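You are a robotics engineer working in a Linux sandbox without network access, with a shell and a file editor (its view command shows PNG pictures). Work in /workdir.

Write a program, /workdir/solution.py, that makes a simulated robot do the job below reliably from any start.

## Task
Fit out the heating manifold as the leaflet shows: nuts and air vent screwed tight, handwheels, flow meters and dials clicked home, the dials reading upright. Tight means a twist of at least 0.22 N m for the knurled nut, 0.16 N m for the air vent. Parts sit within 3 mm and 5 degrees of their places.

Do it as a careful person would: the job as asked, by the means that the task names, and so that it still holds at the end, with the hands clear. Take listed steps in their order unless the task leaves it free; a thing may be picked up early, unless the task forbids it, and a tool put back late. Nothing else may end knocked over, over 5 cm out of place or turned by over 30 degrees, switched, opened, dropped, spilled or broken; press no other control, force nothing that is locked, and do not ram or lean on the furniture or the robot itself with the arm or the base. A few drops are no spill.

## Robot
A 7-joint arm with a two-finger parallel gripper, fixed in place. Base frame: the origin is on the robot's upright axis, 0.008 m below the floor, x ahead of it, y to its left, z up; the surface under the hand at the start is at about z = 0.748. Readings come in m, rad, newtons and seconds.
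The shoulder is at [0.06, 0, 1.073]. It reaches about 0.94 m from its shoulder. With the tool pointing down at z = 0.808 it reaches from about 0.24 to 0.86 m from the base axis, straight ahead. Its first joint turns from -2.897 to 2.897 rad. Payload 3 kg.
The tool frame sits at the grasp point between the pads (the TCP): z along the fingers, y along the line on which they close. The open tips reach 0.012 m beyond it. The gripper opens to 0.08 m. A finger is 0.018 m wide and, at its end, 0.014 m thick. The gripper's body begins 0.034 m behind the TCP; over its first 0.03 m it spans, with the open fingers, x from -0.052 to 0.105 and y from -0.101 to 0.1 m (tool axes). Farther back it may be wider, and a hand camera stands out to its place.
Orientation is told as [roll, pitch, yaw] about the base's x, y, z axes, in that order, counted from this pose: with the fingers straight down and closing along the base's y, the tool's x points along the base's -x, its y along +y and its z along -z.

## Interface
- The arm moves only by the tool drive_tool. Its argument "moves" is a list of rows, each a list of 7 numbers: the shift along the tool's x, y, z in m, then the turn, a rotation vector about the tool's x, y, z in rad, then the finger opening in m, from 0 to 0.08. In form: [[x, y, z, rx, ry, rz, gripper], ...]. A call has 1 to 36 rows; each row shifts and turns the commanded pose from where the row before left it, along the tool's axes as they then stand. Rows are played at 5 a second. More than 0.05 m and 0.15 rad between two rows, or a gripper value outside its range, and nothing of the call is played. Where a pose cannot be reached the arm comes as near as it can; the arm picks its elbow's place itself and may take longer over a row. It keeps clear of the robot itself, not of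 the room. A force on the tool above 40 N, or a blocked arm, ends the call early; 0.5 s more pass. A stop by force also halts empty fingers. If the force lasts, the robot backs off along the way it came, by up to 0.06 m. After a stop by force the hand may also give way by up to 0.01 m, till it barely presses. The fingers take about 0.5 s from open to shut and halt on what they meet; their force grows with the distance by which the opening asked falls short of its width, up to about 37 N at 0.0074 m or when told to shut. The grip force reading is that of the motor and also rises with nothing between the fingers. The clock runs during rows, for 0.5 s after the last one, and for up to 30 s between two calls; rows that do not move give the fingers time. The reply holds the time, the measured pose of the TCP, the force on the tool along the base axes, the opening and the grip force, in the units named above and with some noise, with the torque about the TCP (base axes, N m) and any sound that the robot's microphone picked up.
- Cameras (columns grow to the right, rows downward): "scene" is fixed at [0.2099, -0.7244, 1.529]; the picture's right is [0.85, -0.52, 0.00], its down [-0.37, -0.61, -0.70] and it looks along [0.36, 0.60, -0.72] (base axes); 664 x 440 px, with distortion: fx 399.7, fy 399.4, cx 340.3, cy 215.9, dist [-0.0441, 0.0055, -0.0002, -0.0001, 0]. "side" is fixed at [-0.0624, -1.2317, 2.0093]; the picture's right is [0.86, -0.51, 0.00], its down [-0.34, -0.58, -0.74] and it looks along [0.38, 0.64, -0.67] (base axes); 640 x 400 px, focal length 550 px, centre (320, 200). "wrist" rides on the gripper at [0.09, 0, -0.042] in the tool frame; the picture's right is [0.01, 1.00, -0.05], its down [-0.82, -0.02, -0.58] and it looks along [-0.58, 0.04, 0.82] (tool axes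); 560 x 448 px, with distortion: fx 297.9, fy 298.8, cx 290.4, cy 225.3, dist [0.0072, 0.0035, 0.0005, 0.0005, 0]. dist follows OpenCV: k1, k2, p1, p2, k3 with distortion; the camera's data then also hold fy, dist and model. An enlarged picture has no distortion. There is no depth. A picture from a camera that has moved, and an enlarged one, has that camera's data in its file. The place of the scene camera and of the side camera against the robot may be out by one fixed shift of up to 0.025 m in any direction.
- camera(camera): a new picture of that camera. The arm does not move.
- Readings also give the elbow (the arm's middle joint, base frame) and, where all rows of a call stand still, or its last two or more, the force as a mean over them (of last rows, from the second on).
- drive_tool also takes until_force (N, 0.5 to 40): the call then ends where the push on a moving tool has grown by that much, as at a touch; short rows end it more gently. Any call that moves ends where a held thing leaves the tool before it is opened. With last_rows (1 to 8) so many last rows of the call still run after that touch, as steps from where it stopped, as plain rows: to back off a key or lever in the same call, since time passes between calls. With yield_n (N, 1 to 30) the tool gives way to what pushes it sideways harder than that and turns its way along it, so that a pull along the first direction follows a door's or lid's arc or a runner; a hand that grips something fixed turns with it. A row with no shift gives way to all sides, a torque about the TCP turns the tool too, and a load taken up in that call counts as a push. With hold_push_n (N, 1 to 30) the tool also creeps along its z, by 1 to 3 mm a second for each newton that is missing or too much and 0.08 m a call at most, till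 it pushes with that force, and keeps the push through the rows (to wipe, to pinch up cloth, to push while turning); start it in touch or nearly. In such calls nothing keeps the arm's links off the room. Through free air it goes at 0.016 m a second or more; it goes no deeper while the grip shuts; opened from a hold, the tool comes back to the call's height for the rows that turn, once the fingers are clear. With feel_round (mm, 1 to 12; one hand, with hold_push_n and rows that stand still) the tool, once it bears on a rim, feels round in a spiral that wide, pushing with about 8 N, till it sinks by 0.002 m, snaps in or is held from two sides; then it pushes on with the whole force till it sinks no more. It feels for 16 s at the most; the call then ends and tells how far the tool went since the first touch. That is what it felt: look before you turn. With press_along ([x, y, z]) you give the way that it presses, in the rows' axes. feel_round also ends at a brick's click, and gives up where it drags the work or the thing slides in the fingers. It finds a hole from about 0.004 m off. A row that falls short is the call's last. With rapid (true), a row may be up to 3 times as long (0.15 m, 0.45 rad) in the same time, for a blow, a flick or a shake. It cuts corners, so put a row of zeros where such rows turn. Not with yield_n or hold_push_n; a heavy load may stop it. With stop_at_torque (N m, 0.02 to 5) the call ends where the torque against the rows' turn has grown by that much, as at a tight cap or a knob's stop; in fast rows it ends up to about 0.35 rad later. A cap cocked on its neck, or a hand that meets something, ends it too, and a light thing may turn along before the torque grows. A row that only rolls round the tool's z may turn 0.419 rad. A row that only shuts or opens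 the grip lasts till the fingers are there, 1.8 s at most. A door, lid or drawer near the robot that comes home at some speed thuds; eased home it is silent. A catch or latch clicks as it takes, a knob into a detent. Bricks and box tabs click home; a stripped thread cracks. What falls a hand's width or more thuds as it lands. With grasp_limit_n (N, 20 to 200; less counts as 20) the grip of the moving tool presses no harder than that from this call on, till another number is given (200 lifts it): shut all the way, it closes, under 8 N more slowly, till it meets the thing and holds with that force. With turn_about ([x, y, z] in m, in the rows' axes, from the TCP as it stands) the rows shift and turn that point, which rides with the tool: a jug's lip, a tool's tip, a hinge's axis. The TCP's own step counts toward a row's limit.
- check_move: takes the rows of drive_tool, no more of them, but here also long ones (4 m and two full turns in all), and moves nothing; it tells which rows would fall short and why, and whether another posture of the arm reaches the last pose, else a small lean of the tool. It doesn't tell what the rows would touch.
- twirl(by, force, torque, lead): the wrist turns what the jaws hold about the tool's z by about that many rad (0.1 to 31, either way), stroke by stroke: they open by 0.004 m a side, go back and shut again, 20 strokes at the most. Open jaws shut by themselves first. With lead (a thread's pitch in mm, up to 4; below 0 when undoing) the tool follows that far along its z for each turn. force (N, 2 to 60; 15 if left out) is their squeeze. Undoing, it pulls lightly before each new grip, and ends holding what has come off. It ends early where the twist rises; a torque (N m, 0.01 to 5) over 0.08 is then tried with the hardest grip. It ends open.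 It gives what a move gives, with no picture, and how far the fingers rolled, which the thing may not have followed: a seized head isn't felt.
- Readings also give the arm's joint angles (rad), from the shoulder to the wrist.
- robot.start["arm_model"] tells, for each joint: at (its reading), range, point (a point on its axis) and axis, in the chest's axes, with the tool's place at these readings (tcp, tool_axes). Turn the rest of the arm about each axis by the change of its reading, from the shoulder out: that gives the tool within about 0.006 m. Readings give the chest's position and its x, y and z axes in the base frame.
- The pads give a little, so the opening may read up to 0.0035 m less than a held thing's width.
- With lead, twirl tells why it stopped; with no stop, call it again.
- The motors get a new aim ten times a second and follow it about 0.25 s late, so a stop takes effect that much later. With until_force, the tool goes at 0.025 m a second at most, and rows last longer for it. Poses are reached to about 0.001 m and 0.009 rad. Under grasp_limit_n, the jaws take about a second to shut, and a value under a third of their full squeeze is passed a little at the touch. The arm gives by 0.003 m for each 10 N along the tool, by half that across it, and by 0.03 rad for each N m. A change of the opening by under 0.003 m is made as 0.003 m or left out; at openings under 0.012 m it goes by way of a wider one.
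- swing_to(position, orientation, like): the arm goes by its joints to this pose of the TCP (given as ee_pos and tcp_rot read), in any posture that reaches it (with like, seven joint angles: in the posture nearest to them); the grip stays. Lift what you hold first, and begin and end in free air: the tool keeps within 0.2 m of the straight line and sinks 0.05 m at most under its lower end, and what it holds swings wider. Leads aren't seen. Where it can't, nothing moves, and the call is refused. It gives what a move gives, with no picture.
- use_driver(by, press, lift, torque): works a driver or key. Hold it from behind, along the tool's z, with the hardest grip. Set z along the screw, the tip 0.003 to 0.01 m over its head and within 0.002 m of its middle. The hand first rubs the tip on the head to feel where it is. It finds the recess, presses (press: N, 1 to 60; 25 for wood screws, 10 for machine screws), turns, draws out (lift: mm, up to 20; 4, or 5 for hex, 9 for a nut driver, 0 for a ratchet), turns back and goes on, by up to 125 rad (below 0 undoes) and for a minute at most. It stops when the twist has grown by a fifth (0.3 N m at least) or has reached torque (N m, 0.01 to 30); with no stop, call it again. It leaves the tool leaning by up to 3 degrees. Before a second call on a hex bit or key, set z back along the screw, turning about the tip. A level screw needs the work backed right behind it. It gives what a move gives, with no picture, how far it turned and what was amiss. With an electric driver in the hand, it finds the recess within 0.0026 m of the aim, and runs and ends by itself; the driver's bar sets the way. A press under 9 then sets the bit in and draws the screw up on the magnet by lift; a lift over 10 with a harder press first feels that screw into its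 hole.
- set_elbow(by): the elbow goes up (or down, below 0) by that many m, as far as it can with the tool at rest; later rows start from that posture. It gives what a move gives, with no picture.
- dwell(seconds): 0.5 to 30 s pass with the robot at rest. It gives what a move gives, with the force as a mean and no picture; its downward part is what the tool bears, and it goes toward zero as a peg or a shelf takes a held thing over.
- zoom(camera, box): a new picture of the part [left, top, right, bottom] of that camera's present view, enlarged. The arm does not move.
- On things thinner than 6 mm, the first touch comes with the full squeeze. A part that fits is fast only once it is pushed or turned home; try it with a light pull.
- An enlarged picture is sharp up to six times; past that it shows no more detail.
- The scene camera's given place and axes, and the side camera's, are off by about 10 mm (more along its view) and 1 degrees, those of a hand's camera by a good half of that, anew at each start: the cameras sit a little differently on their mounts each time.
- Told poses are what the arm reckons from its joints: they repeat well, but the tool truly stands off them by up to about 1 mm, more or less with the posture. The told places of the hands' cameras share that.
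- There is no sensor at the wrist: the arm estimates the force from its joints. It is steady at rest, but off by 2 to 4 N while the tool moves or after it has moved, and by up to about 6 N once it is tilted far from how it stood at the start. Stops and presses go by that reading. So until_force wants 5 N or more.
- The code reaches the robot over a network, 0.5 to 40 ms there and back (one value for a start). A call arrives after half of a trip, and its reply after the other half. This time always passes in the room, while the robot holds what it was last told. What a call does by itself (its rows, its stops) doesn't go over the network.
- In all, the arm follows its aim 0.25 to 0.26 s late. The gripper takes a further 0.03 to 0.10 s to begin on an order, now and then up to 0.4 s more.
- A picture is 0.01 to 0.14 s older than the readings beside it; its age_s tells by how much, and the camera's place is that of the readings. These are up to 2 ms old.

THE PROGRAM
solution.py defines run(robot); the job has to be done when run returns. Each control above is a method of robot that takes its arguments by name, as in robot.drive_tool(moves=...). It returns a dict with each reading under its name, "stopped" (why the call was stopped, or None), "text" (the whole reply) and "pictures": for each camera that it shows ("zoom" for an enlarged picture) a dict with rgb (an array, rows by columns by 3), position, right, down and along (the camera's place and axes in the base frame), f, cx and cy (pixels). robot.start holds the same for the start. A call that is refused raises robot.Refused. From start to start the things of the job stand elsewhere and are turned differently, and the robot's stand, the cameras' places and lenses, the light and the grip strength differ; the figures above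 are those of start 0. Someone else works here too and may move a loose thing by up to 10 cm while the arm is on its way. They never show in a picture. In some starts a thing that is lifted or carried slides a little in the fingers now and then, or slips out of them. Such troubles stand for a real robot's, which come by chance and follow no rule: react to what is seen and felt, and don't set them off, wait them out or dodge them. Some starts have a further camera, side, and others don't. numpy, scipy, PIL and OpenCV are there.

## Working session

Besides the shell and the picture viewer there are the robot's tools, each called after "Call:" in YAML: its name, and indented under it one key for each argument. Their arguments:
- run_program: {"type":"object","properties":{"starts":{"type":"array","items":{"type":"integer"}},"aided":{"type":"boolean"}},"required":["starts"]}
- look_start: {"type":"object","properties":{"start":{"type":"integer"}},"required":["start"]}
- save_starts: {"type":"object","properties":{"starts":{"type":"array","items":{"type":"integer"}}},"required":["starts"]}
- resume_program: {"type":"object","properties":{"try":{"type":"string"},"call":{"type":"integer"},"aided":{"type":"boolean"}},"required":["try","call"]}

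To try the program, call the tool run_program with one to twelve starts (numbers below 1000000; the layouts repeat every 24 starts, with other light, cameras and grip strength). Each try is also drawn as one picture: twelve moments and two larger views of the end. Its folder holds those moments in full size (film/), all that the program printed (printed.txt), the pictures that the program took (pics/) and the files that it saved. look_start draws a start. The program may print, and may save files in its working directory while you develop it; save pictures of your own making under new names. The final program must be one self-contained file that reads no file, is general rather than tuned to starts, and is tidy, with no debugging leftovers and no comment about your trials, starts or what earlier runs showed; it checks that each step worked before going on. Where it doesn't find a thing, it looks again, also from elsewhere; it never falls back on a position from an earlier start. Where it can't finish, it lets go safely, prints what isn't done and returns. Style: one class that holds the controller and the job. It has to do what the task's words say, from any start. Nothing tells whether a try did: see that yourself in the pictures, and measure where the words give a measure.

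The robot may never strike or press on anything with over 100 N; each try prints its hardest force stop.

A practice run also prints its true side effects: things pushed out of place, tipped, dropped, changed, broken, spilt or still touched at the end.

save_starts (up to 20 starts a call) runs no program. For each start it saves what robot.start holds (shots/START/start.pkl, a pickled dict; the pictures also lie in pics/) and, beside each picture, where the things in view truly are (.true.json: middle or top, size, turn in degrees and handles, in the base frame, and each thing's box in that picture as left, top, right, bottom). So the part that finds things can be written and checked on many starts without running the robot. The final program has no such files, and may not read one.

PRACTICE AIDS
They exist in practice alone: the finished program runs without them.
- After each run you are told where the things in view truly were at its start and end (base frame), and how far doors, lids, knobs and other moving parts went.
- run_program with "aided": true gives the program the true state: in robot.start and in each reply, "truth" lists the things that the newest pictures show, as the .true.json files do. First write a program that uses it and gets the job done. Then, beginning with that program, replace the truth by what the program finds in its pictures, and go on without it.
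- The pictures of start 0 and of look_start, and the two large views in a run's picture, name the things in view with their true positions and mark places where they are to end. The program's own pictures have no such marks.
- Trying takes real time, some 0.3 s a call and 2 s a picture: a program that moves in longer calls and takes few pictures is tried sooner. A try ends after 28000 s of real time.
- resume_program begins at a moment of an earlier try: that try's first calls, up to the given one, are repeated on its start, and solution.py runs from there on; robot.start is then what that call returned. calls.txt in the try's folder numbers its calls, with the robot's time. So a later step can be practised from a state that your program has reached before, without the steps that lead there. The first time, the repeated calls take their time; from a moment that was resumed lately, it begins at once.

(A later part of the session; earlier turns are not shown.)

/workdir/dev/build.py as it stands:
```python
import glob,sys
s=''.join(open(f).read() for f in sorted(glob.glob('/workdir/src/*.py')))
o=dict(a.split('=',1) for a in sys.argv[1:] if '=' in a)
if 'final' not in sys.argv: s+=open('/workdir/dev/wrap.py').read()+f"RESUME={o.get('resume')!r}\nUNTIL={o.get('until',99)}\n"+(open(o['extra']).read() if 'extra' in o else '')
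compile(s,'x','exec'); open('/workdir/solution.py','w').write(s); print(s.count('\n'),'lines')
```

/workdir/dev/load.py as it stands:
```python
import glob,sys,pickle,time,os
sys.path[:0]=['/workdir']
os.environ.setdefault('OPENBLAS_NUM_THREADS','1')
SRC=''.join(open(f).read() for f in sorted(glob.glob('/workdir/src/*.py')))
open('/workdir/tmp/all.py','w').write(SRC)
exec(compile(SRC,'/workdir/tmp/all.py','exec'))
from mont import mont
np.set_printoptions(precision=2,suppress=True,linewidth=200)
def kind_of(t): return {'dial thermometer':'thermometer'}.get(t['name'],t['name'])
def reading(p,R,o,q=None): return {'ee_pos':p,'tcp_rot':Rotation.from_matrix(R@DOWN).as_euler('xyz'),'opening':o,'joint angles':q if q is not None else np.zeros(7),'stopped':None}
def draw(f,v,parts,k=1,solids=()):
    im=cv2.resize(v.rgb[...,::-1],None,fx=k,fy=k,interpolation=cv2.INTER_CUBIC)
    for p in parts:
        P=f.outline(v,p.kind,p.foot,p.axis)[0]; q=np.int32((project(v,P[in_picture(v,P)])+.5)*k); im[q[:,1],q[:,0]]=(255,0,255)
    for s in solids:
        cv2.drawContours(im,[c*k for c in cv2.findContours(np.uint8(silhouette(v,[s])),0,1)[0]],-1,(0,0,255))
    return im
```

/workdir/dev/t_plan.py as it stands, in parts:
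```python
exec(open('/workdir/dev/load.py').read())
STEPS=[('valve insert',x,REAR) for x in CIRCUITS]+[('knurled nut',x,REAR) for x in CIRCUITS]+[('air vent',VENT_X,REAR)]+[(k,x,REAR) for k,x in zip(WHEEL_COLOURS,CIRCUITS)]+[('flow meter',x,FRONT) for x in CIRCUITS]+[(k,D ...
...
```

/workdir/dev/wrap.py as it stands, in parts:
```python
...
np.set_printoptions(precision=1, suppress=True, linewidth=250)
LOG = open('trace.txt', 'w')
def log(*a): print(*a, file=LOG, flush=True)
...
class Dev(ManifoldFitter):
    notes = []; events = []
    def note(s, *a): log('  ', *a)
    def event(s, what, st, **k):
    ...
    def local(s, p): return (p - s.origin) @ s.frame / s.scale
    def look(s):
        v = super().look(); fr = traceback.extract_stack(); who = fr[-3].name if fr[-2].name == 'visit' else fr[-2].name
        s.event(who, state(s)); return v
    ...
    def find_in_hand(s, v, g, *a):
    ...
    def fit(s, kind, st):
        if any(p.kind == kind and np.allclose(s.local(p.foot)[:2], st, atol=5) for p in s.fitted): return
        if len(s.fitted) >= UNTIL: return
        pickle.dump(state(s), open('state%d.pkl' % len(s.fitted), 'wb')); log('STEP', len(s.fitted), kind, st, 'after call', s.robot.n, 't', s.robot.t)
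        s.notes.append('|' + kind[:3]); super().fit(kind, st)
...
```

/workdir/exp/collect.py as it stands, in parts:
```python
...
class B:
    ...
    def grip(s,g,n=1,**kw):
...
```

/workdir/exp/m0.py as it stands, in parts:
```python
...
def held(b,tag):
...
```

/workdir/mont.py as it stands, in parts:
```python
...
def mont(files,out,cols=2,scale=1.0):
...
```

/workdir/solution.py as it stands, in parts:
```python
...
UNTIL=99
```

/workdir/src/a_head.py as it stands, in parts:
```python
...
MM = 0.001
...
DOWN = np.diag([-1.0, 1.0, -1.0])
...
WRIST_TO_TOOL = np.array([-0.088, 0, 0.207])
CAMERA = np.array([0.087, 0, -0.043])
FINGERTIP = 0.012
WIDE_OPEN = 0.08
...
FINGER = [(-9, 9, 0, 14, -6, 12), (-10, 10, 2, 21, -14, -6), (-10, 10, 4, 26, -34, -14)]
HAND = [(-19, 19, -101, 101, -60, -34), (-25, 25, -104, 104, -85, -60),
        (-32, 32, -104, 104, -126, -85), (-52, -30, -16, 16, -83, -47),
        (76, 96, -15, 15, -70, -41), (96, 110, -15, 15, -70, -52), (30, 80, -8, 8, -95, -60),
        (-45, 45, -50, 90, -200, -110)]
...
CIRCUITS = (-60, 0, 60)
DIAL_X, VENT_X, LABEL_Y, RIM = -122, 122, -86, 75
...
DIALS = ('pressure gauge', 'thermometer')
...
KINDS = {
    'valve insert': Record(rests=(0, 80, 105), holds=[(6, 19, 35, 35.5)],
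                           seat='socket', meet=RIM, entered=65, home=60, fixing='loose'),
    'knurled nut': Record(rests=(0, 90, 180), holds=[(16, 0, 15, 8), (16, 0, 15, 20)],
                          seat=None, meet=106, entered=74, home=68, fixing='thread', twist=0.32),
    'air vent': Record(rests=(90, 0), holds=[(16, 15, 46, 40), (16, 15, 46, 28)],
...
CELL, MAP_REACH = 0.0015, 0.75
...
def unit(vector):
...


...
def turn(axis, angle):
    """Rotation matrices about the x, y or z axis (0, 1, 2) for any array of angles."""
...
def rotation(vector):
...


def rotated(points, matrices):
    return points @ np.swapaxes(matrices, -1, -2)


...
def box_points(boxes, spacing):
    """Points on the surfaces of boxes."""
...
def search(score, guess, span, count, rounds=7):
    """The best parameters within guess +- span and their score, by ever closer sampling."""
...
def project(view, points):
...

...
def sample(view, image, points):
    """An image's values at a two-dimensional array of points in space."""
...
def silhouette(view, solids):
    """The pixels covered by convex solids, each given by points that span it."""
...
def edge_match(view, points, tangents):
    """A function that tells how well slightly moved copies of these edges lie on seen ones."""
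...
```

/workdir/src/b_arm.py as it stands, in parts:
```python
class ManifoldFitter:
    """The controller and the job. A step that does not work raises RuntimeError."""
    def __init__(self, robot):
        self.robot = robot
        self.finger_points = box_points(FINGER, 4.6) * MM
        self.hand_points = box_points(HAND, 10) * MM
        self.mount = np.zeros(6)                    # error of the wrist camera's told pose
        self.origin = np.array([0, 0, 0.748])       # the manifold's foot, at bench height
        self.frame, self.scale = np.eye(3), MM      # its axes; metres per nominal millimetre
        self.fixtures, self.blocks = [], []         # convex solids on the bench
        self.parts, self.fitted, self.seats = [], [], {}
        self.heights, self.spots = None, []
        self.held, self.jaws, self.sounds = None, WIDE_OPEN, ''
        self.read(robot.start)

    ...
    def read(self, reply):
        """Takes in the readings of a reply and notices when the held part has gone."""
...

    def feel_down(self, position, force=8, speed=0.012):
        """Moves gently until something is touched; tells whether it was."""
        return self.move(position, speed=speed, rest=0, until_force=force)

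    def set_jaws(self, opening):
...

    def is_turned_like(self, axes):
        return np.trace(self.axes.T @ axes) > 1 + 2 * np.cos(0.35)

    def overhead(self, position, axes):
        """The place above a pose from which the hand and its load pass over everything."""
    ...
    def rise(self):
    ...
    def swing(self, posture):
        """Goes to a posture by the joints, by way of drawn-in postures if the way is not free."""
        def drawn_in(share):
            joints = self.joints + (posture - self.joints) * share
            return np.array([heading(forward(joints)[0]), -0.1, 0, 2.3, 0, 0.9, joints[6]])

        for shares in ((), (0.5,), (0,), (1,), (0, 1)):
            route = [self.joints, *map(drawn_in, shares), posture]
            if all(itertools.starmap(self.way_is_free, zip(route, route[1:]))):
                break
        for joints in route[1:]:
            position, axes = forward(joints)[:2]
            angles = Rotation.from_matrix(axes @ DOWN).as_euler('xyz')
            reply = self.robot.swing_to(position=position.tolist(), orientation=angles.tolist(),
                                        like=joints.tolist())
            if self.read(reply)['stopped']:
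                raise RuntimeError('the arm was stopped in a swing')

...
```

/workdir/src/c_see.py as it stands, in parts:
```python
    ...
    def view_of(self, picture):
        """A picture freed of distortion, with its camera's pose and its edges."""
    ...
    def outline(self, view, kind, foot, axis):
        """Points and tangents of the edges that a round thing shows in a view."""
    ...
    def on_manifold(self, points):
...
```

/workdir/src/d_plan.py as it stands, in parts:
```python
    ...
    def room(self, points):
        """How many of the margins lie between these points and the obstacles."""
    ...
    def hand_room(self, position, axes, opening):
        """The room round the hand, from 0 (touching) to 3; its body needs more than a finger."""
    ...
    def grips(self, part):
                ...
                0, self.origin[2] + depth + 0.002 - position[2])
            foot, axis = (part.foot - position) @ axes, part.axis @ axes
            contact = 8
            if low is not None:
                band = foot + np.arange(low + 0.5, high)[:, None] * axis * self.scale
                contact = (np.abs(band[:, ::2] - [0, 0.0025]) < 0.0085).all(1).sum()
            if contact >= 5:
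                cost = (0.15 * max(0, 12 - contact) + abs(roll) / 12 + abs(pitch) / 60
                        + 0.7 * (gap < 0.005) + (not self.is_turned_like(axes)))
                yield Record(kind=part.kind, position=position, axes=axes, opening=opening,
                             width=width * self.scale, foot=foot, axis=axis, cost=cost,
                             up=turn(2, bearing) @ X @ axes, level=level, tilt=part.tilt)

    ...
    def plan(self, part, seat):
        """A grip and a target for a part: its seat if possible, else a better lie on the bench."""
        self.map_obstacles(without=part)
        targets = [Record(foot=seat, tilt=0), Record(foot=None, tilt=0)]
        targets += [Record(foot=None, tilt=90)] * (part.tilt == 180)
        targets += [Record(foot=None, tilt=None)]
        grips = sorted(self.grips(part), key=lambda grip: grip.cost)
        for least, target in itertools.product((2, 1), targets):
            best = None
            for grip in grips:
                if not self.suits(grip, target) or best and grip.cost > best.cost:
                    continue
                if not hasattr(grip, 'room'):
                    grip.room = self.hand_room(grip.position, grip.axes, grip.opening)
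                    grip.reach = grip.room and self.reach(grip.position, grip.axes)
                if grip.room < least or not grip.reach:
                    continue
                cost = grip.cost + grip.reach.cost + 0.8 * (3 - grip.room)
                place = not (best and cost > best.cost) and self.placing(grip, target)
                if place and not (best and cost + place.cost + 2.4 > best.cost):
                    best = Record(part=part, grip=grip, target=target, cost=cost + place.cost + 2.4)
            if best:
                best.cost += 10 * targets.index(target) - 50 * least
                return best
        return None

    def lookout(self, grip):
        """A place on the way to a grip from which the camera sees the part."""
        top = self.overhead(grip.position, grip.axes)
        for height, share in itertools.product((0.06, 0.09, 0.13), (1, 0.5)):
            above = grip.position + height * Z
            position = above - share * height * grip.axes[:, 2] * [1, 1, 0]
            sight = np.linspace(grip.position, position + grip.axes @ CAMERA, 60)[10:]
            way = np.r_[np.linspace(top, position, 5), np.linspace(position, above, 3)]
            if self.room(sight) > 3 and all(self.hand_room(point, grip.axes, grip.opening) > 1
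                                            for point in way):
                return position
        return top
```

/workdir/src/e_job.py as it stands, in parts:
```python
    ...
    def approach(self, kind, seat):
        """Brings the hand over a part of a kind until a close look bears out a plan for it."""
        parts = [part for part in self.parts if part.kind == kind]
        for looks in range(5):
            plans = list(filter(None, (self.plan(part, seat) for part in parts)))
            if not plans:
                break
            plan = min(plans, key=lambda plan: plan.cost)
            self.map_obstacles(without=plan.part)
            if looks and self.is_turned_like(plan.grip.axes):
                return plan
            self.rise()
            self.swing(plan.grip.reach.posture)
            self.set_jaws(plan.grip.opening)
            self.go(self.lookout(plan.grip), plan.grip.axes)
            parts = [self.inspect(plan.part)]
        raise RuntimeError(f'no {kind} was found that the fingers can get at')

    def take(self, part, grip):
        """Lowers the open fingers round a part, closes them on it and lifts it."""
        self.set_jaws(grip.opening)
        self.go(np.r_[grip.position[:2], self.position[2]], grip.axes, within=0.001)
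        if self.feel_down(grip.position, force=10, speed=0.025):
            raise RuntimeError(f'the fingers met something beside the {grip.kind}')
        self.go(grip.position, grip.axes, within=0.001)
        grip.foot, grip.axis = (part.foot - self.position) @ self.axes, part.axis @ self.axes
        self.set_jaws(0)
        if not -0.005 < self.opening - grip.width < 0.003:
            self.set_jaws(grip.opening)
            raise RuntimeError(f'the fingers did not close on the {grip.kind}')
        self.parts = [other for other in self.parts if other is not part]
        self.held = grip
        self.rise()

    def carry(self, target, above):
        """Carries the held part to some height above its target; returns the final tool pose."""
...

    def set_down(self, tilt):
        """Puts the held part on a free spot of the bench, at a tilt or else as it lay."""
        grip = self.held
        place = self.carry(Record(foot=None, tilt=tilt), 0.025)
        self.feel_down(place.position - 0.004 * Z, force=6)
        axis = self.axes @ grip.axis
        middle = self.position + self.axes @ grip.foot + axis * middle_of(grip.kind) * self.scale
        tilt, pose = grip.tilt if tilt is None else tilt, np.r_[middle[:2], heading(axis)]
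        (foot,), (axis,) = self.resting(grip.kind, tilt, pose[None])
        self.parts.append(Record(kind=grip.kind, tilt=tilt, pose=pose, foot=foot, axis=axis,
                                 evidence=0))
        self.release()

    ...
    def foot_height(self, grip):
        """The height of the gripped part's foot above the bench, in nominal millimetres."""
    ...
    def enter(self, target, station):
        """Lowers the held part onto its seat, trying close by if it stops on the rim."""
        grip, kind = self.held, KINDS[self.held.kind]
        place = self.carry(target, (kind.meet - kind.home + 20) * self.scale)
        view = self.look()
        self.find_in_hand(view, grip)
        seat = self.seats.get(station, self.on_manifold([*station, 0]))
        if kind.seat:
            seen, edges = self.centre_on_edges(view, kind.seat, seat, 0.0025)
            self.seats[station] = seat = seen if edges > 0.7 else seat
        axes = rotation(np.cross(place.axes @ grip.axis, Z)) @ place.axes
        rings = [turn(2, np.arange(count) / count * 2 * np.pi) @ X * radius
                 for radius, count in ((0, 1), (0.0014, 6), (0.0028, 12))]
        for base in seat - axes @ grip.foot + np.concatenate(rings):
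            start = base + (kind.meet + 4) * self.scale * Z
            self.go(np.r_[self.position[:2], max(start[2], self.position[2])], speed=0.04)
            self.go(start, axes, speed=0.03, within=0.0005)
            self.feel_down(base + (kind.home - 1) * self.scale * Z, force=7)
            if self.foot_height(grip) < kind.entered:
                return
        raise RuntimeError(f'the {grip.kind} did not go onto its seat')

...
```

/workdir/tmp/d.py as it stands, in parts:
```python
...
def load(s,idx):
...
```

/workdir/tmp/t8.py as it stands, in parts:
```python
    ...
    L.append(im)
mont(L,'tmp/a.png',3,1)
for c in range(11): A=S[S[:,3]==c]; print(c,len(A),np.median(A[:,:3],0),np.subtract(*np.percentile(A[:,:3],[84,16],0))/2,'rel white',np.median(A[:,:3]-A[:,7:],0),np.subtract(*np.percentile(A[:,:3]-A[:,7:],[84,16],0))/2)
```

```bash
cd /workdir && sed -n '/STEP 0/,/STEP 1/p' runs/010_start1/trace.txt | cut -c1-200
```

```text
STEP 0 valve insert (-60, 40) after call 40 t 85.3
      41 88.2 drive_tool 9 [  -0.7   -0.5 -183.     0.     0.     0. ] > [370.8 380.  938.5] F [-0.4, 0.4, -2.8] Mz 0.12 o 0.0202 0.0  
      42 91.8 swing_to [0.61, -0.1, 0.0, 2.3, 0.0, 0.9, 0.54] 0.04 > [ 474.8  290.2 1033.2] F [-1.2, 1.2, -2.8] Mz 0.03 o 0.0202 0.0  
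      43 94.8 swing_to [0.42, 0.99, 0.16, 0.89, -0.14, 1.27, 0.44] 0.04 > [750.5 378.5 938.4] F [-0.7, 1.1, -1.1] Mz 0.16 o 0.0202 0.1  
      44 96.0 drive_tool 2 [0. 0. 0. 0. 0. 0.] > [750.4 378.4 938.2] F [-0.5, 1.3, -1.4] Mz 0.14 o 0.0252 0.2  
      45 97.5 drive_tool 5 [ -0.3   0.1 103.2   0.   -3.    3.8] > [750.7 378.2 834.8] F [-1.5, -0.3, -1.6] Mz 0.07 o 0.0252 0.1  
      46 97.5 camera wrist >
   inspect valve insert 0 moved [-1.   0.5  0. ] e1.07 c2.6 15
   plan valve insert [-241.9  156.5    0. ] room 3 pitch 0 level 35.5 to seat
      47 98.9 drive_tool 2 [0. 0. 0. 0. 0. 0.] > [750.6 378.5 835.3] F [-1.4, 0.2, -1.9] Mz 0.07 o 0.0252 0.0  
      48 100.2 drive_tool 4 [  1.    0.6   0.   -3.5   4.5 254.6] > [750.  378.8 834.8] F [-2.0, 0.6, -1.2] Mz 0.14 o 0.0252 0.0  
      49 103.1 drive_tool 12 [ 0.5 -0.1 58.2  0.   0.   0. ] 10 > [749.  379.1 776.8] F [-2.0, -0.7, -0.1] Mz 0.17 o 0.0252 0.1  
      50 104.0 drive_tool 2 [-0.6  0.   0.2  5.   0.   5.6] > [750.  379.1 776.5] F [-1.0, -1.4, -1.1] Mz 0.13 o 0.0252 0.1  
      51 105.2 drive_tool 2 [0. 0. 0. 0. 0. 0.] > [750.1 379.1 776.6] F [-0.8, -1.3, -0.9] Mz 0.13 o 0.0106 35.2  
      52 107.3 drive_tool 8 [   0.    -0.6 -161.8    0.     0.     0. ] > [750.5 378.8 938.5] F [-1.8, -1.4, -2.5] Mz 0.02 o 0.0106 34.8  
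      53 109.6 swing_to [0.32, 0.4, -0.0, 1.88, 0.0, 0.86, 0.2] 0.02 > [661.  197.4 938.3] F [-1.4, -0.1, -1.2] Mz -0.04 o 0.0106 34.9  
      54 111.1 drive_tool 5 [ 0.   0.4 73.   2.   2.  -3.2] > [660.7 197.6 865. ] F [-2.0, 1.1, -3.7] Mz 0.15 o 0.0106 35.3  
      55 111.1 camera wrist >
   in hand [-0.   0.2  0. ] [0. 0. 0.] 0.809564418596626
      56 112.1 drive_tool 2 [0. 0. 0. 0. 0. 0.] > [660.6 197.7 865.2] F [-2.0, 1.1, -3.7] Mz 0.15 o 0.0106 34.7  
      57 113.4 drive_tool 4 [-0.7  0.4 14.9  6.   0.   5.8] > [661.3 198.9 850.5] F [-0.7, -1.6, -1.3] Mz 0.16 o 0.0106 35.0  
      58 114.3 drive_tool 2 [ 0.1 -0.7  0.2 -3.  -4.  -5.1] > [662.1 197.6 850.5] F [-0.3, -0.1, -2.0] Mz 0.06 o 0.0106 34.3  
      59 115.2 drive_tool 2 [ 0.8  0.7  0.2 -3.  -3.   3.9] > [660.7 198.7 850.1] F [-1.6, 0.1, -1.6] Mz 0.03 o 0.0106 34.5  
      60 116.5 drive_tool 8 [-0.4 -0.5 18.5  0.   0.   0. ] 7 > [660.2 198.4 846.3] F [-1.4, -0.6, 0.1] Mz 0.12 o 0.0106 35.5 stopped in row 4: the force on the tool changed by as much a 
   foot [-60.8  39.4  74.7] True
      61 117.5 drive_tool 2 [ 0.  0. -4.  0.  0.  0.] > [660.1 198.5 850.1] F [-0.1, 1.0, -0.1] Mz -0.03 o 0.0106 34.8  
      62 118.4 drive_tool 2 [-2.5 -0.6 -0.2  1.   4.  -5.2] > [663.3 198.1 850.1] F [0.6, -1.6, -2.2] Mz 0.03 o 0.0106 34.7  
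      63 119.3 drive_tool 2 [ 0.7  0.2 -0.2  1.   3.   5.8] > [662.3 198.2 850.9] F [-0.6, -1.8, -1.3] Mz 0.01 o 0.0106 35.3  
      64 120.2 drive_tool 2 [-0.3 -0.1  0.6  4.  -5.  -5.1] > [662.3 198.2 849.8] F [-0.5, -1.6, -0.5] Mz 0.04 o 0.0106 35.1  
      65 121.5 drive_tool 8 [-0.3  0.2 18.2  0.   0.   0. ] 7 > [663.4 198.  848.2] F [-0.8, -1.3, -0.5] Mz 0.05 o 0.0106 35.4 stopped in row 4: the force on the tool changed by as much a 
   foot [-59.7  42.7  76.7] True
      66 122.4 drive_tool 2 [ 0.   0.  -2.1  0.   0.   0. ] > [663.1 197.7 850.4] F [-1.3, 0.1, -1.1] Mz -0.05 o 0.0106 34.4  
      67 123.3 drive_tool 2 [ 1.   1.8  0.  -7.   2.   3.8] > [661.8 200.5 850. ] F [-1.5, 1.3, -0.4] Mz -0.01 o 0.0106 35.2  
      68 124.2 drive_tool 2 [ 0.  -1.1 -0.3  1.   3.   3.8] > [661.8 199.  850.8] F [-0.6, 0.2, -2.2] Mz -0.04 o 0.0106 35.2  
      69 125.2 drive_tool 2 [-0.2  0.4  0.5  4.  -6.  -5.1] > [661.5 199.  849.6] F [-0.6, -0.9, -3.0] Mz 0.01 o 0.0106 35.0  
      70 126.5 drive_tool 8 [-0.4  0.4 18.   0.   0.   0. ] 7 > [661.9 199.2 847.5] F [-2.1, -0.4, -2.5] Mz 0.02 o 0.0106 35.2 stopped in row 4: the force on the tool changed by as much a 
   foot [-61.5  41.2  76. ] True
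      71 127.4 drive_tool 2 [ 0.   0.  -2.8  0.   0.   0. ] > [662.  199.2 850.1] F [-0.5, 1.0, -1.9] Mz -0.15 o 0.0106 35.2  
      72 128.3 drive_tool 2 [ 1.4  0.4 -0.2  1.   3.  -5.2] > [661.  199.3 850.1] F [-0.4, 0.1, -2.9] Mz -0.12 o 0.0106 35.1  
      73 129.2 drive_tool 2 [ 0.5  0.1 -0.2  1.   4.   3.8] > [660.2 199.8 850.9] F [-1.1, 1.1, -2.9] Mz -0.13 o 0.0106 35.6  
      74 130.1 drive_tool 2 [-0.3 -0.4  0.6 -6.   2.   3.8] > [660.1 199.5 849.5] F [-0.6, 0.3, -2.5] Mz -0.09 o 0.0106 35.0  
      75 131.6 drive_tool 8 [-0.5 -0.2 17.9  0.   0.   0. ] 7 > [660.8 198.6 845.9] F [-0.4, 1.3, -1.9] Mz -0.08 o 0.0106 34.7 stopped in row 5: the force on the tool changed by as much a 
   foot [-61.1  39.7  74.3] True
      76 132.5 drive_tool 2 [ 0.   0.  -4.4  0.   0.   0. ] > [660.8 198.9 850.3] F [0.4, 0.6, -4.4] Mz -0.11 o 0.0106 34.8  
      77 133.4 drive_tool 2 [ 1.  -0.6  0.   4.  -5.  -5.1] > [659.6 199.2 850.4] F [-0.7, 0.1, -3.5] Mz -0.04 o 0.0106 35.4  
      78 134.3 drive_tool 2 [-0.1 -1.   0.1  0.   4.   3.8] > [660.  197.8 850.1] F [0.0, -0.1, -1.6] Mz 0.0 o 0.0106 34.9  
      79 136.4 drive_tool 8 [ 0.   0.6 18.4  0.   0.   0. ] 7 > [660.5 198.4 833.7] F [-1.2, -0.9, 2.7] Mz 0.11 o 0.0106 35.0  
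   foot [-60.6  39.4  61.2] False
   seat [-60.4  40.3   0. ] pecks 5
      80 138.2 drive_tool 2 [0. 0. 0. 0. 0. 0.] > [660.5 198.3 833.7] F [-0.3, -0.7, -1.0] Mz 0.12 o 0.0235 0.1  
      81 139.9 drive_tool 6 [   0.7   -0.9 -104.7    0.     0.     0. ] > [659.2 198.1 936.7] F [0.1, -0.3, -3.1] Mz -0.05 o 0.0235 0.0  
STEP 1 valve insert (0, 40) after call 81 t 139.9
```

```bash
cd /workdir && cat >> dev/load.py <<'EOF'
def events(run,what=None):
    for e in pickle.load(open(f'/workdir/runs/{run}/events.pkl','rb')):
        if what is None or e['what'] in what: yield e
def restore(run,e):
    f=ManifoldFitter.__new__(ManifoldFitter); f.finger_points=box_points(FINGER,4.6)*MM; f.hand_points=box_points(HAND,10)*MM; f.heights=None; f.__dict__.update(e['state'])
    pic=dict(e['pic']); pic['rgb']=cv2.imread(glob.glob(f"/workdir/runs/{run}/pics/{pic['n']:03d}_*.png")[0])[...,::-1].copy()
    return f,f.view_of(pic)
EOF
ls runs/010_start7/pics | grep png | tr '\n' ' '; cat > dev/t_hand.py <<'EOF'
exec(open('/workdir/dev/load.py').read())
L=[]
for run in sys.argv[1:]:
  for e in events(run,['enter']):
    f,view=restore(run,e); grip=f.held; self=f
    points, tangents = self.outline(view, grip.kind, self.position + self.axes @ grip.foot, self.axes @ grip.axis)
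    free = sample(view, np.uint8(silhouette(view, view.fingers)), points[None])[0] == 0
    match = edge_match(view, points[free], tangents[free]); shape = (points[free] - self.position) @ self.axes
    def score(c,coarse=False): return match(self.position + (rotated(shape, turn(1, c[:, 3])) + c[:, None,:3]) @ self.axes.T,coarse)
    out=[]
    for span in ([.003,.001,0,0],[0,.001,.003,0],[.004,.001,.003,0],[.004,.001,.003,.1]):
        c,s=search(score,np.zeros(4),span,3000,9); out.append(f'{c*[1e3,1e3,1e3,57]} {s:.2f}')
    print(e['pic']['n'],grip.kind[:5],grip.foot*1000,*out)
    p=Record(kind=grip.kind,foot=f.position+f.axes@grip.foot,axis=f.axes@grip.axis)
    im=draw(f,view,[p,Record(kind='socket',foot=f.on_manifold([*f.station,0]),axis=Z)],2); u=np.int32(project(view,p.foot)*2); y=min(u[1]-200,im.shape[0]-400); L.append(im[y:y+400,u[0]-150:u[0]+150])
mont(L,'tmp/a.png',6,1)
EOF
python dev/t_hand.py 010_start1 010_start7
```

```text
000_scene.png 000_side.png 000_wrist.png 004_wrist.png 007_wrist.png 011_wrist.png 015_wrist.png 018_wrist.png 022_wrist.png 027_wrist.png 030_wrist.png 034_wrist.png 037_wrist.png 041_wrist.png 053_wrist.png 064_wrist.png 075_wrist.png 086_wrist.png 098_wrist.png 109_wrist.png 120_wrist.png 130_wrist.png 229_wrist.png 233_wrist.png 236_wrist.png 239_wrist.png 242_wrist.png 247_wrist.png 256_wrist.png 288_wrist.png 297_wrist.png 334_wrist.png 343_wrist.png Traceback (most recent call last):
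  File "/workdir/dev/t_hand.py", line 5, in <module>
    f,view=restore(run,e); grip=f.held; self=f
           ~~~~~~~^^^^^^^
  File "<string>", line 23, in restore
IndexError: list index out of range
```

```bash
cd /workdir && head -30 runs/010_start7/calls.txt | cut -c1-150; grep -n camera runs/010_start7/trace.txt | awk '{print $2}' | tr '\n' ' '; wc -l runs/010_start7/calls.txt
```

```text
1 5.5 s swing_to
2 6.5 s drive_tool
3 6.5 s camera
4 8.8 s swing_to
5 9.7 s drive_tool
6 9.7 s camera
7 12.8 s swing_to
8 13.7 s drive_tool
9 13.7 s camera
10 16.9 s swing_to
11 17.8 s drive_tool
12 17.8 s camera
13 20.6 s swing_to
14 21.5 s drive_tool
15 21.5 s camera
16 24.3 s swing_to
17 25.2 s drive_tool
18 25.2 s camera
19 26.8 s drive_tool
20 31.5 s swing_to
21 32.4 s drive_tool
22 32.4 s camera
23 34.8 s swing_to
24 36.5 s drive_tool
25 36.5 s camera
26 38.0 s swing_to
27 38.9 s drive_tool
28 38.9 s camera
29 41.3 s swing_to
30 42.2 s drive_tool
3 6 9 12 15 18 22 25 28 31 34 43 52 61 70 80 90 99 108 197 200 203 206 209 213 222 250 259 292 301 310 runs/010_start7/calls.txt
```

```bash
cd /workdir && python - <<'EOF'
p='dev/load.py'; s=open(p).read()
s=s.replace('''pic['rgb']=cv2.imread(glob.glob(f"/workdir/runs/{run}/pics/{pic['n']:03d}_*.png")[0])[...,::-1].copy()''','''pic['rgb']=cv2.imread(pic_file(run,pic['n']))[...,::-1].copy()''')
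s+='''def pic_file(run,n):
    N=[int(l.split()[0]) for l in open(f'/workdir/runs/{run}/trace.txt') if l.startswith('      ') and l.split()[2] in ('camera','zoom')]
    F=sorted(glob.glob(f'/workdir/runs/{run}/pics/*.png'),key=lambda f:int(os.path.basename(f).split('_')[0]))
    return F[len(F)-len(N)+N.index(n)]
'''
open(p,'w').write(s)
EOF
python dev/t_hand.py 010_start1 010_start7
```

```text
55 valve [ 0.44  0.03 33.11] [-0.01  0.24  0.    0.  ] 0.81 [ 0.    0.25 -3.65  0.  ] 0.94 [-2.89  0.05 -1.21  0.  ] 1.00 [-1.61  0.08 -1.94 -1.69] 1.02
94 valve [-0.33 -0.14 33.51] [-0.82  0.3   0.    0.  ] 0.73 [0.   0.06 1.32 0.  ] 0.74 [-5.3   0.11  1.12  0.  ] 0.89 [-4.93  0.14  0.86 -0.27] 0.89
116 valve [-0.28 -0.1  32.81] [-3.41 -0.2   0.    0.  ] 0.92 [ 0.   -0.22 -2.96  0.  ] 0.86 [-4.66 -0.26  1.11  0.  ] 0.96 [-3.8  -0.23  0.59 -0.86] 0.96
147 knurl [-0.43  0.2  14.41] [ 0.01 -0.09  0.    0.  ] 1.04 [ 0.   -0.09  0.03  0.  ] 1.04 [-0.95 -0.13  0.59  0.  ] 1.08 [-1.25 -0.16  0.55  1.7 ] 1.12
167 knurl [ 0.33  0.07 13.91] [0.41 0.3  0.   0.  ] 0.86 [0.   0.25 0.28 0.  ] 0.89 [-3.8   0.05  2.47  0.  ] 1.13 [-4.31  0.    2.78 -1.06] 1.18
52 valve [-0.61  0.18 34.8 ] [-1.69 -0.32  0.    0.  ] 0.71 [ 0.   -0.38 -3.05  0.  ] 0.80 [-4.38 -0.59  0.17  0.  ] 0.91 [-0.87 -0.45 -2.21 -2.03] 0.94
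70 valve [-0.6  -0.03 34.49] [-1.3   0.09  0.    0.  ] 0.80 [ 0.    0.18 -2.89  0.  ] 0.81 [-5.58 -0.17  1.53  0.  ] 0.95 [-1.7   0.1  -1.31 -1.49] 0.95
90 valve [ 0.21 -0.34 33.89] [-1.41  0.23  0.    0.  ] 0.74 [ 0.    0.32 -2.98  0.  ] 0.82 [-3.49  0.13 -0.32  0.  ] 0.89 [-0.17  0.23  1.41 -5.23] 0.93
108 knurl [-0.9  -0.19 14.  ] [2.18 0.26 0.   0.  ] 0.77 [0.   0.19 1.09 0.  ] 0.97 [-2.37  0.21  2.28  0.  ] 1.14 [-3.03  0.17  2.71 -1.04] 1.21
222 knurl [ 0.24 -0.08 14.09] [1.62 0.06 0.   0.  ] 0.80 [ 0.   -0.06  0.89  0.  ] 0.95 [-2.27 -0.15  2.04  0.  ] 1.11 [-1.88 -0.12  1.62  1.27] 1.17
259 knurl [ 0.24  0.11 14.59] [1.11 0.01 0.   0.  ] 0.94 [ 0.   -0.01  0.53  0.  ] 1.00 [-3.16 -0.22  1.9   0.  ] 1.21 [-3.53 -0.22  2.36 -1.5 ] 1.29
301 knurl [ 0.19  0.39 19.49] [-1.46 -0.65  0.    0.  ] 0.87 [ 0.   -0.18 -0.15  0.  ] 0.81 [-3.6  -0.64  1.87  0.  ] 1.12 [-3.98 -0.66  2.18 -1.13] 1.18
```

View /workdir/tmp/a.png

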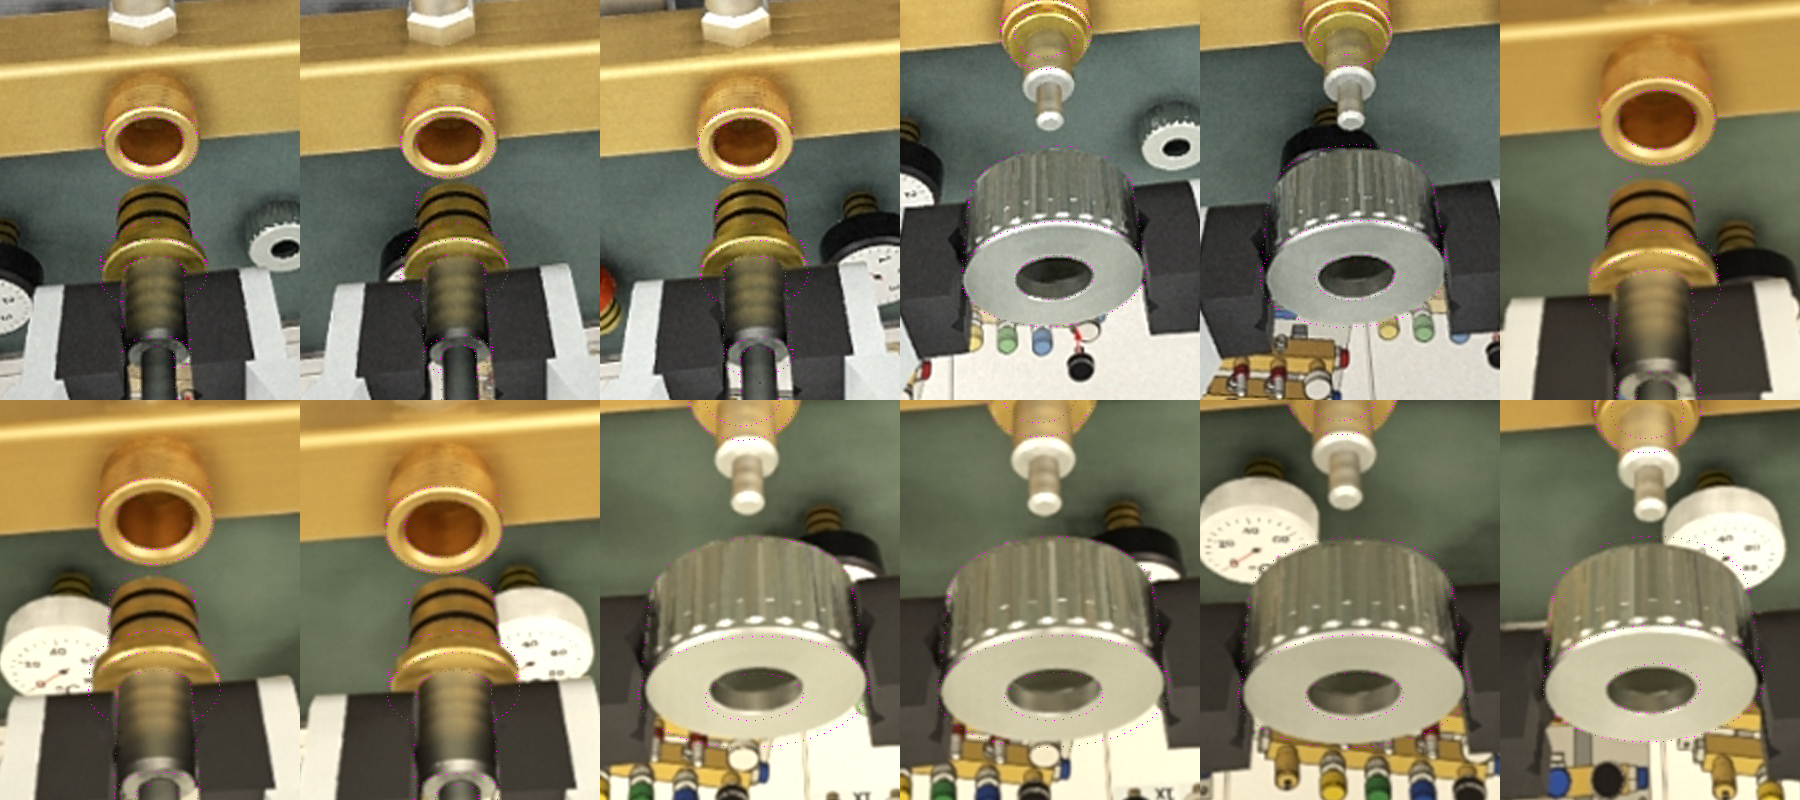

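```bash
cd /workdir && python - <<'EOF'
p='src/b_arm.py'; s=open(p).read()
old=s[s.index("        self.read(robot.start)"):s.index("    def feel_down(")]
new='''        self.aim = np.zeros(3), DOWN                # the pose that the arm was last told to hold
        self.read(robot.start)
        wrist = robot.start['pictures']['wrist']
        self.camera = np.array([wrist['position'] - self.position, wrist['along']]) @ self.axes

    # ---- Moving the arm

    def read(self, reply):
        """Takes in the readings of a reply and notices when the held part has gone."""
        self.position = np.array(reply['ee_pos'], float)
        self.axes = Rotation.from_euler('xyz', reply['tcp_rot']).as_matrix() @ DOWN
        self.joints = np.array(reply['joint angles'], float)
        self.opening = reply['opening']
        self.sounds += str(reply.get('heard', ''))
        # Friction keeps the tool a little off its aim; any more means that the aim was reset.
        position, axes = self.aim
        self.aim = (np.where(np.abs(position - self.position) < 0.001, position, self.position),
                    axes if angle_between(axes, self.axes) < 0.015 else self.axes)
        if self.held and self.opening < 0.003:
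            kind, self.held = self.held.kind, None
            raise RuntimeError(f'the {kind} slipped out of the fingers')
        return reply

    def move(self, position, axes=None, speed=0.15, rest=2, **options):
        """Drives the tool along a straight line; tells whether it was stopped on the way."""
        start, frame = self.aim
        axes = frame if axes is None else axes
        shift, twist = (position - start) @ frame, Rotation.from_matrix(frame.T @ axes).as_rotvec()
        count = max(np.linalg.norm(shift) / (0.2 * speed), np.linalg.norm(twist) / 0.12)
        count = int(np.clip(np.ceil(count), 1, 36 - rest))
        rows, shifted, turned = [], np.zeros(3), np.zeros(3)
        for share in np.arange(1, count + 1) / count:
            # Rows are played to four decimals, so each makes up for the rounding before it.
            step = np.round(rotation(turned).T @ (shift * share - shifted), 4)
            spin = np.round(twist * share - turned, 4)
            shifted, turned = shifted + rotation(turned) @ step, turned + spin
            rows.append([*step.tolist(), *spin.tolist(), self.jaws])
        rows += [[0] * 6 + [self.jaws]] * rest
        self.aim = position, axes
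        return bool(self.read(self.robot.drive_tool(moves=rows, **options))['stopped'])

    def go(self, position, axes=None, speed=0.15, within=0.003):
        """Moves through free air and corrects until the tool reads as being there."""
        for _ in range(3):
            if self.move(position, axes, speed):
                raise RuntimeError('the arm was stopped on its way')
            if np.linalg.norm(position - self.position) < within:
                return
        if np.linalg.norm(position - self.position) > within + 0.003:
            raise RuntimeError('the arm fell short of a pose')

'''
s=s.replace(old,new)
s=s.replace('''    def is_turned_like(self, axes):
        return np.trace(self.axes.T @ axes) > 1 + 2 * np.cos(0.35)

''','')
s=s.replace('''                                        like=joints.tolist())
''','''                                        like=joints.tolist())
            self.aim = position, axes
''')
open(p,'w').write(s)
p='src/a_head.py'; s=open(p).read()
s=s.replace("CAMERA = np.array([0.087, 0, -0.043])\n","")
s=s.replace('''def rotated(points''','''def angle_between(axes, other):
    return np.arccos(np.clip(((axes * other).sum() - 1) / 2, -1, 1))


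def rotated(points''')
open(p,'w').write(s)
p='src/d_plan.py'; s=open(p).read()
s=s.replace("(not self.is_turned_like(axes))","(angle_between(self.axes, axes) > 0.35)")
s=s.replace("for least, target in itertools.product((2, 1), targets):","for rank, (least, target) in enumerate(itertools.product((2, 1), targets)):")
s=s.replace("best.cost += 10 * targets.index(target) - 50 * least","best.cost += 10 * rank")
s=s[:s.index("    def lookout(")]+'''    def lookout(self, grip):
        """A place on the way to a grip from which the camera looks steeply down on the part."""
        top = self.overhead(grip.position, grip.axes)
        eye, along = self.camera @ grip.axes.T
        for distance, share in itertools.product((0.115, 0.14, 0.17, 0.2), (1, 0.5)):
            sight = grip.position + np.arange(0.015, distance, CELL)[:, None] * unit(share * Z - along)
            position = sight[-1] - eye
            above = np.r_[top[:2], position[2]]
            way = np.r_[np.linspace(top, position, 8), np.linspace(position, above, 8)]
            if position[2] > self.origin[2] + 0.08 and self.room(sight) > 1 and all(
                    self.hand_room(point, grip.axes, grip.opening) > 2 for point in way):
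                return position
        return top
'''
open(p,'w').write(s)
p='src/e_job.py'; s=open(p).read()
s=s.replace("self.is_turned_like(plan.grip.axes)","angle_between(self.axes, plan.grip.axes) < 0.35")
s=s.replace('''        self.set_jaws(grip.opening)
        self.go(np.r_[grip.position[:2], self.position[2]], grip.axes, within=0.001)
''','''        self.jaws = grip.opening
        self.go(np.r_[grip.position[:2], self.position[2]], grip.axes, speed=0.08, within=0.0012)
''')
s=s.replace('''        self.go(grip.position, grip.axes, within=0.001)
        grip.foot, grip.axis = (part.foot - self.position) @ self.axes, part.axis @ self.axes
        self.set_jaws(0)
''','''        self.set_jaws(0)
        grip.foot[::2] = ((part.foot - self.position) @ self.axes)[::2]
''')
s=s.replace("        self.find_in_hand(view, grip)\n","")
s=s.replace("within=0.0005)","within=0.001)")
open(p,'w').write(s)
p='dev/wrap.py'; s=open(p).read()
s=s.replace("    def set_down(s","""    def move(s, p, *a, **k):
        r = super().move(p, *a, **k)
        if not r: log('          err', (s.position - p) * 1000, Rotation.from_matrix(s.aim[1].T @ s.axes).as_rotvec() * 1000)
        return r
    def set_down(s""")
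s=s.replace("        if len(s.fitted) >= UNTIL: return\n","        if len(s.fitted) >= UNTIL or not s.wanted(kind, st): return\n")
s=s.replace("    def note(s","    def wanted(s, *a): return True\n    def note(s")
s=s.replace("LOG = open","START = int(os.getcwd().split('start')[-1].split('_')[0]); LOG = open")
open(p,'w').write(s)
p='dev/load.py'; s=open(p).read()
s=s.replace("'stopped':None}","'stopped':None,'pictures':{'wrist':{'position':p+R@[.087,0,-.043],'along':R@[-.58,0,.82]}}}")
s=s.replace("l.startswith('      ') and","l.startswith('      ') and l.split()[0].isdigit() and")
open(p,'w').write(s)
EOF
cat > exp/x1.py <<'EOF'
WANT={1:[('valve insert',-60),('knurled nut',-60),('blue handwheel',-60)],25:[('flow meter',x) for x in CIRCUITS],49:[(k,DIAL_X) for k in DIALS],73:[('air vent',VENT_X)],0:[('air vent',VENT_X)],24:[('flow meter',x) for x in CIRCUITS]}
Dev.wanted=lambda s,k,st:(k,st[0]) in WANT[START]
def enter(self,target,station):
    grip, kind = self.held, KINDS[self.held.kind]; self.station=station
    place = self.carry(target, (kind.meet - kind.home + 20) * self.scale)
    view = self.look(); seat = self.on_manifold([*station, 0]); axes=place.axes
    offs=[(2,0),(0,-2),(-3,0),(0,3.5),(0,0)] if not any(p.kind==grip.kind for p in self.fitted) else [(0,0)]
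    for o in offs:
        base=seat-axes@grip.foot+self.frame@[*o,0]*MM; start=base+(kind.meet+5)*self.scale*Z
        self.go(np.r_[self.aim[0][:2], max(start[2], self.position[2])], speed=0.04); self.go(start,axes,speed=.03,within=.001)
        self.feel_down(base+(kind.home-1)*self.scale*Z,force=7); out=[self.local(self.position+self.axes@grip.foot)]
        for k in range(3):
            if self.foot_height(grip)<kind.entered: break
            t=self.robot.t; r=self.read(self.robot.drive_tool(moves=[[0]*7]*5,hold_push_n=8,feel_round=5,press_along=(-self.axes[2]).tolist()))
            out+=[self.local(self.position+self.axes@grip.foot),'%.0fs'%(self.robot.t-t)]; log('TEXT',r['stopped'])
        log('  FEEL',grip.kind,o,*out); self.look()
Dev.enter=enter
def twist(self,grip):
    self.set_jaws(0)
    for k in range(8):
        self.read(self.robot.drive_tool(moves=[[0,0,0,0,0,.02,0]]*4+[[0]*7]*3)); r=self.robot.dwell(seconds=.5)
        T=[t for t in self.robot.camera(camera='wrist')['truth'] if t['name']==grip.kind]; T.sort(key=lambda t:-t['centre'][2])
        log('  TWIST',k,r['moment'],r['tcp_rot'][2],T[0]['yaw'],T[0]['centre'],r['grasp_force'])
    self.set_jaws(grip.width+.012); r=self.robot.dwell(seconds=.5); log('  OPEN',r['moment'])
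def screw_tight(self):
    grip, kind, self.held = self.held, KINDS[self.held.kind], None
    for _ in range(3):
        reply = self.read(self.robot.twirl(by=28, force=30, torque=kind.twist, lead=1.5))
        T=[t for t in self.robot.camera(camera='wrist')['truth'] if t['name']==grip.kind]; T.sort(key=lambda t:-t['centre'][2]); log('  TWIRL',self.foot_height(grip),T[0]['yaw'],T[0]['centre'],self.joints[6],reply['text'][-400:].replace('\n',' '))
        if reply['stopped']: break
    twist(self,grip); self.rise()
Dev.screw_tight=screw_tight
EOF
python dev/build.py extra=exp/x1.py
```

```text
1368 lines
```

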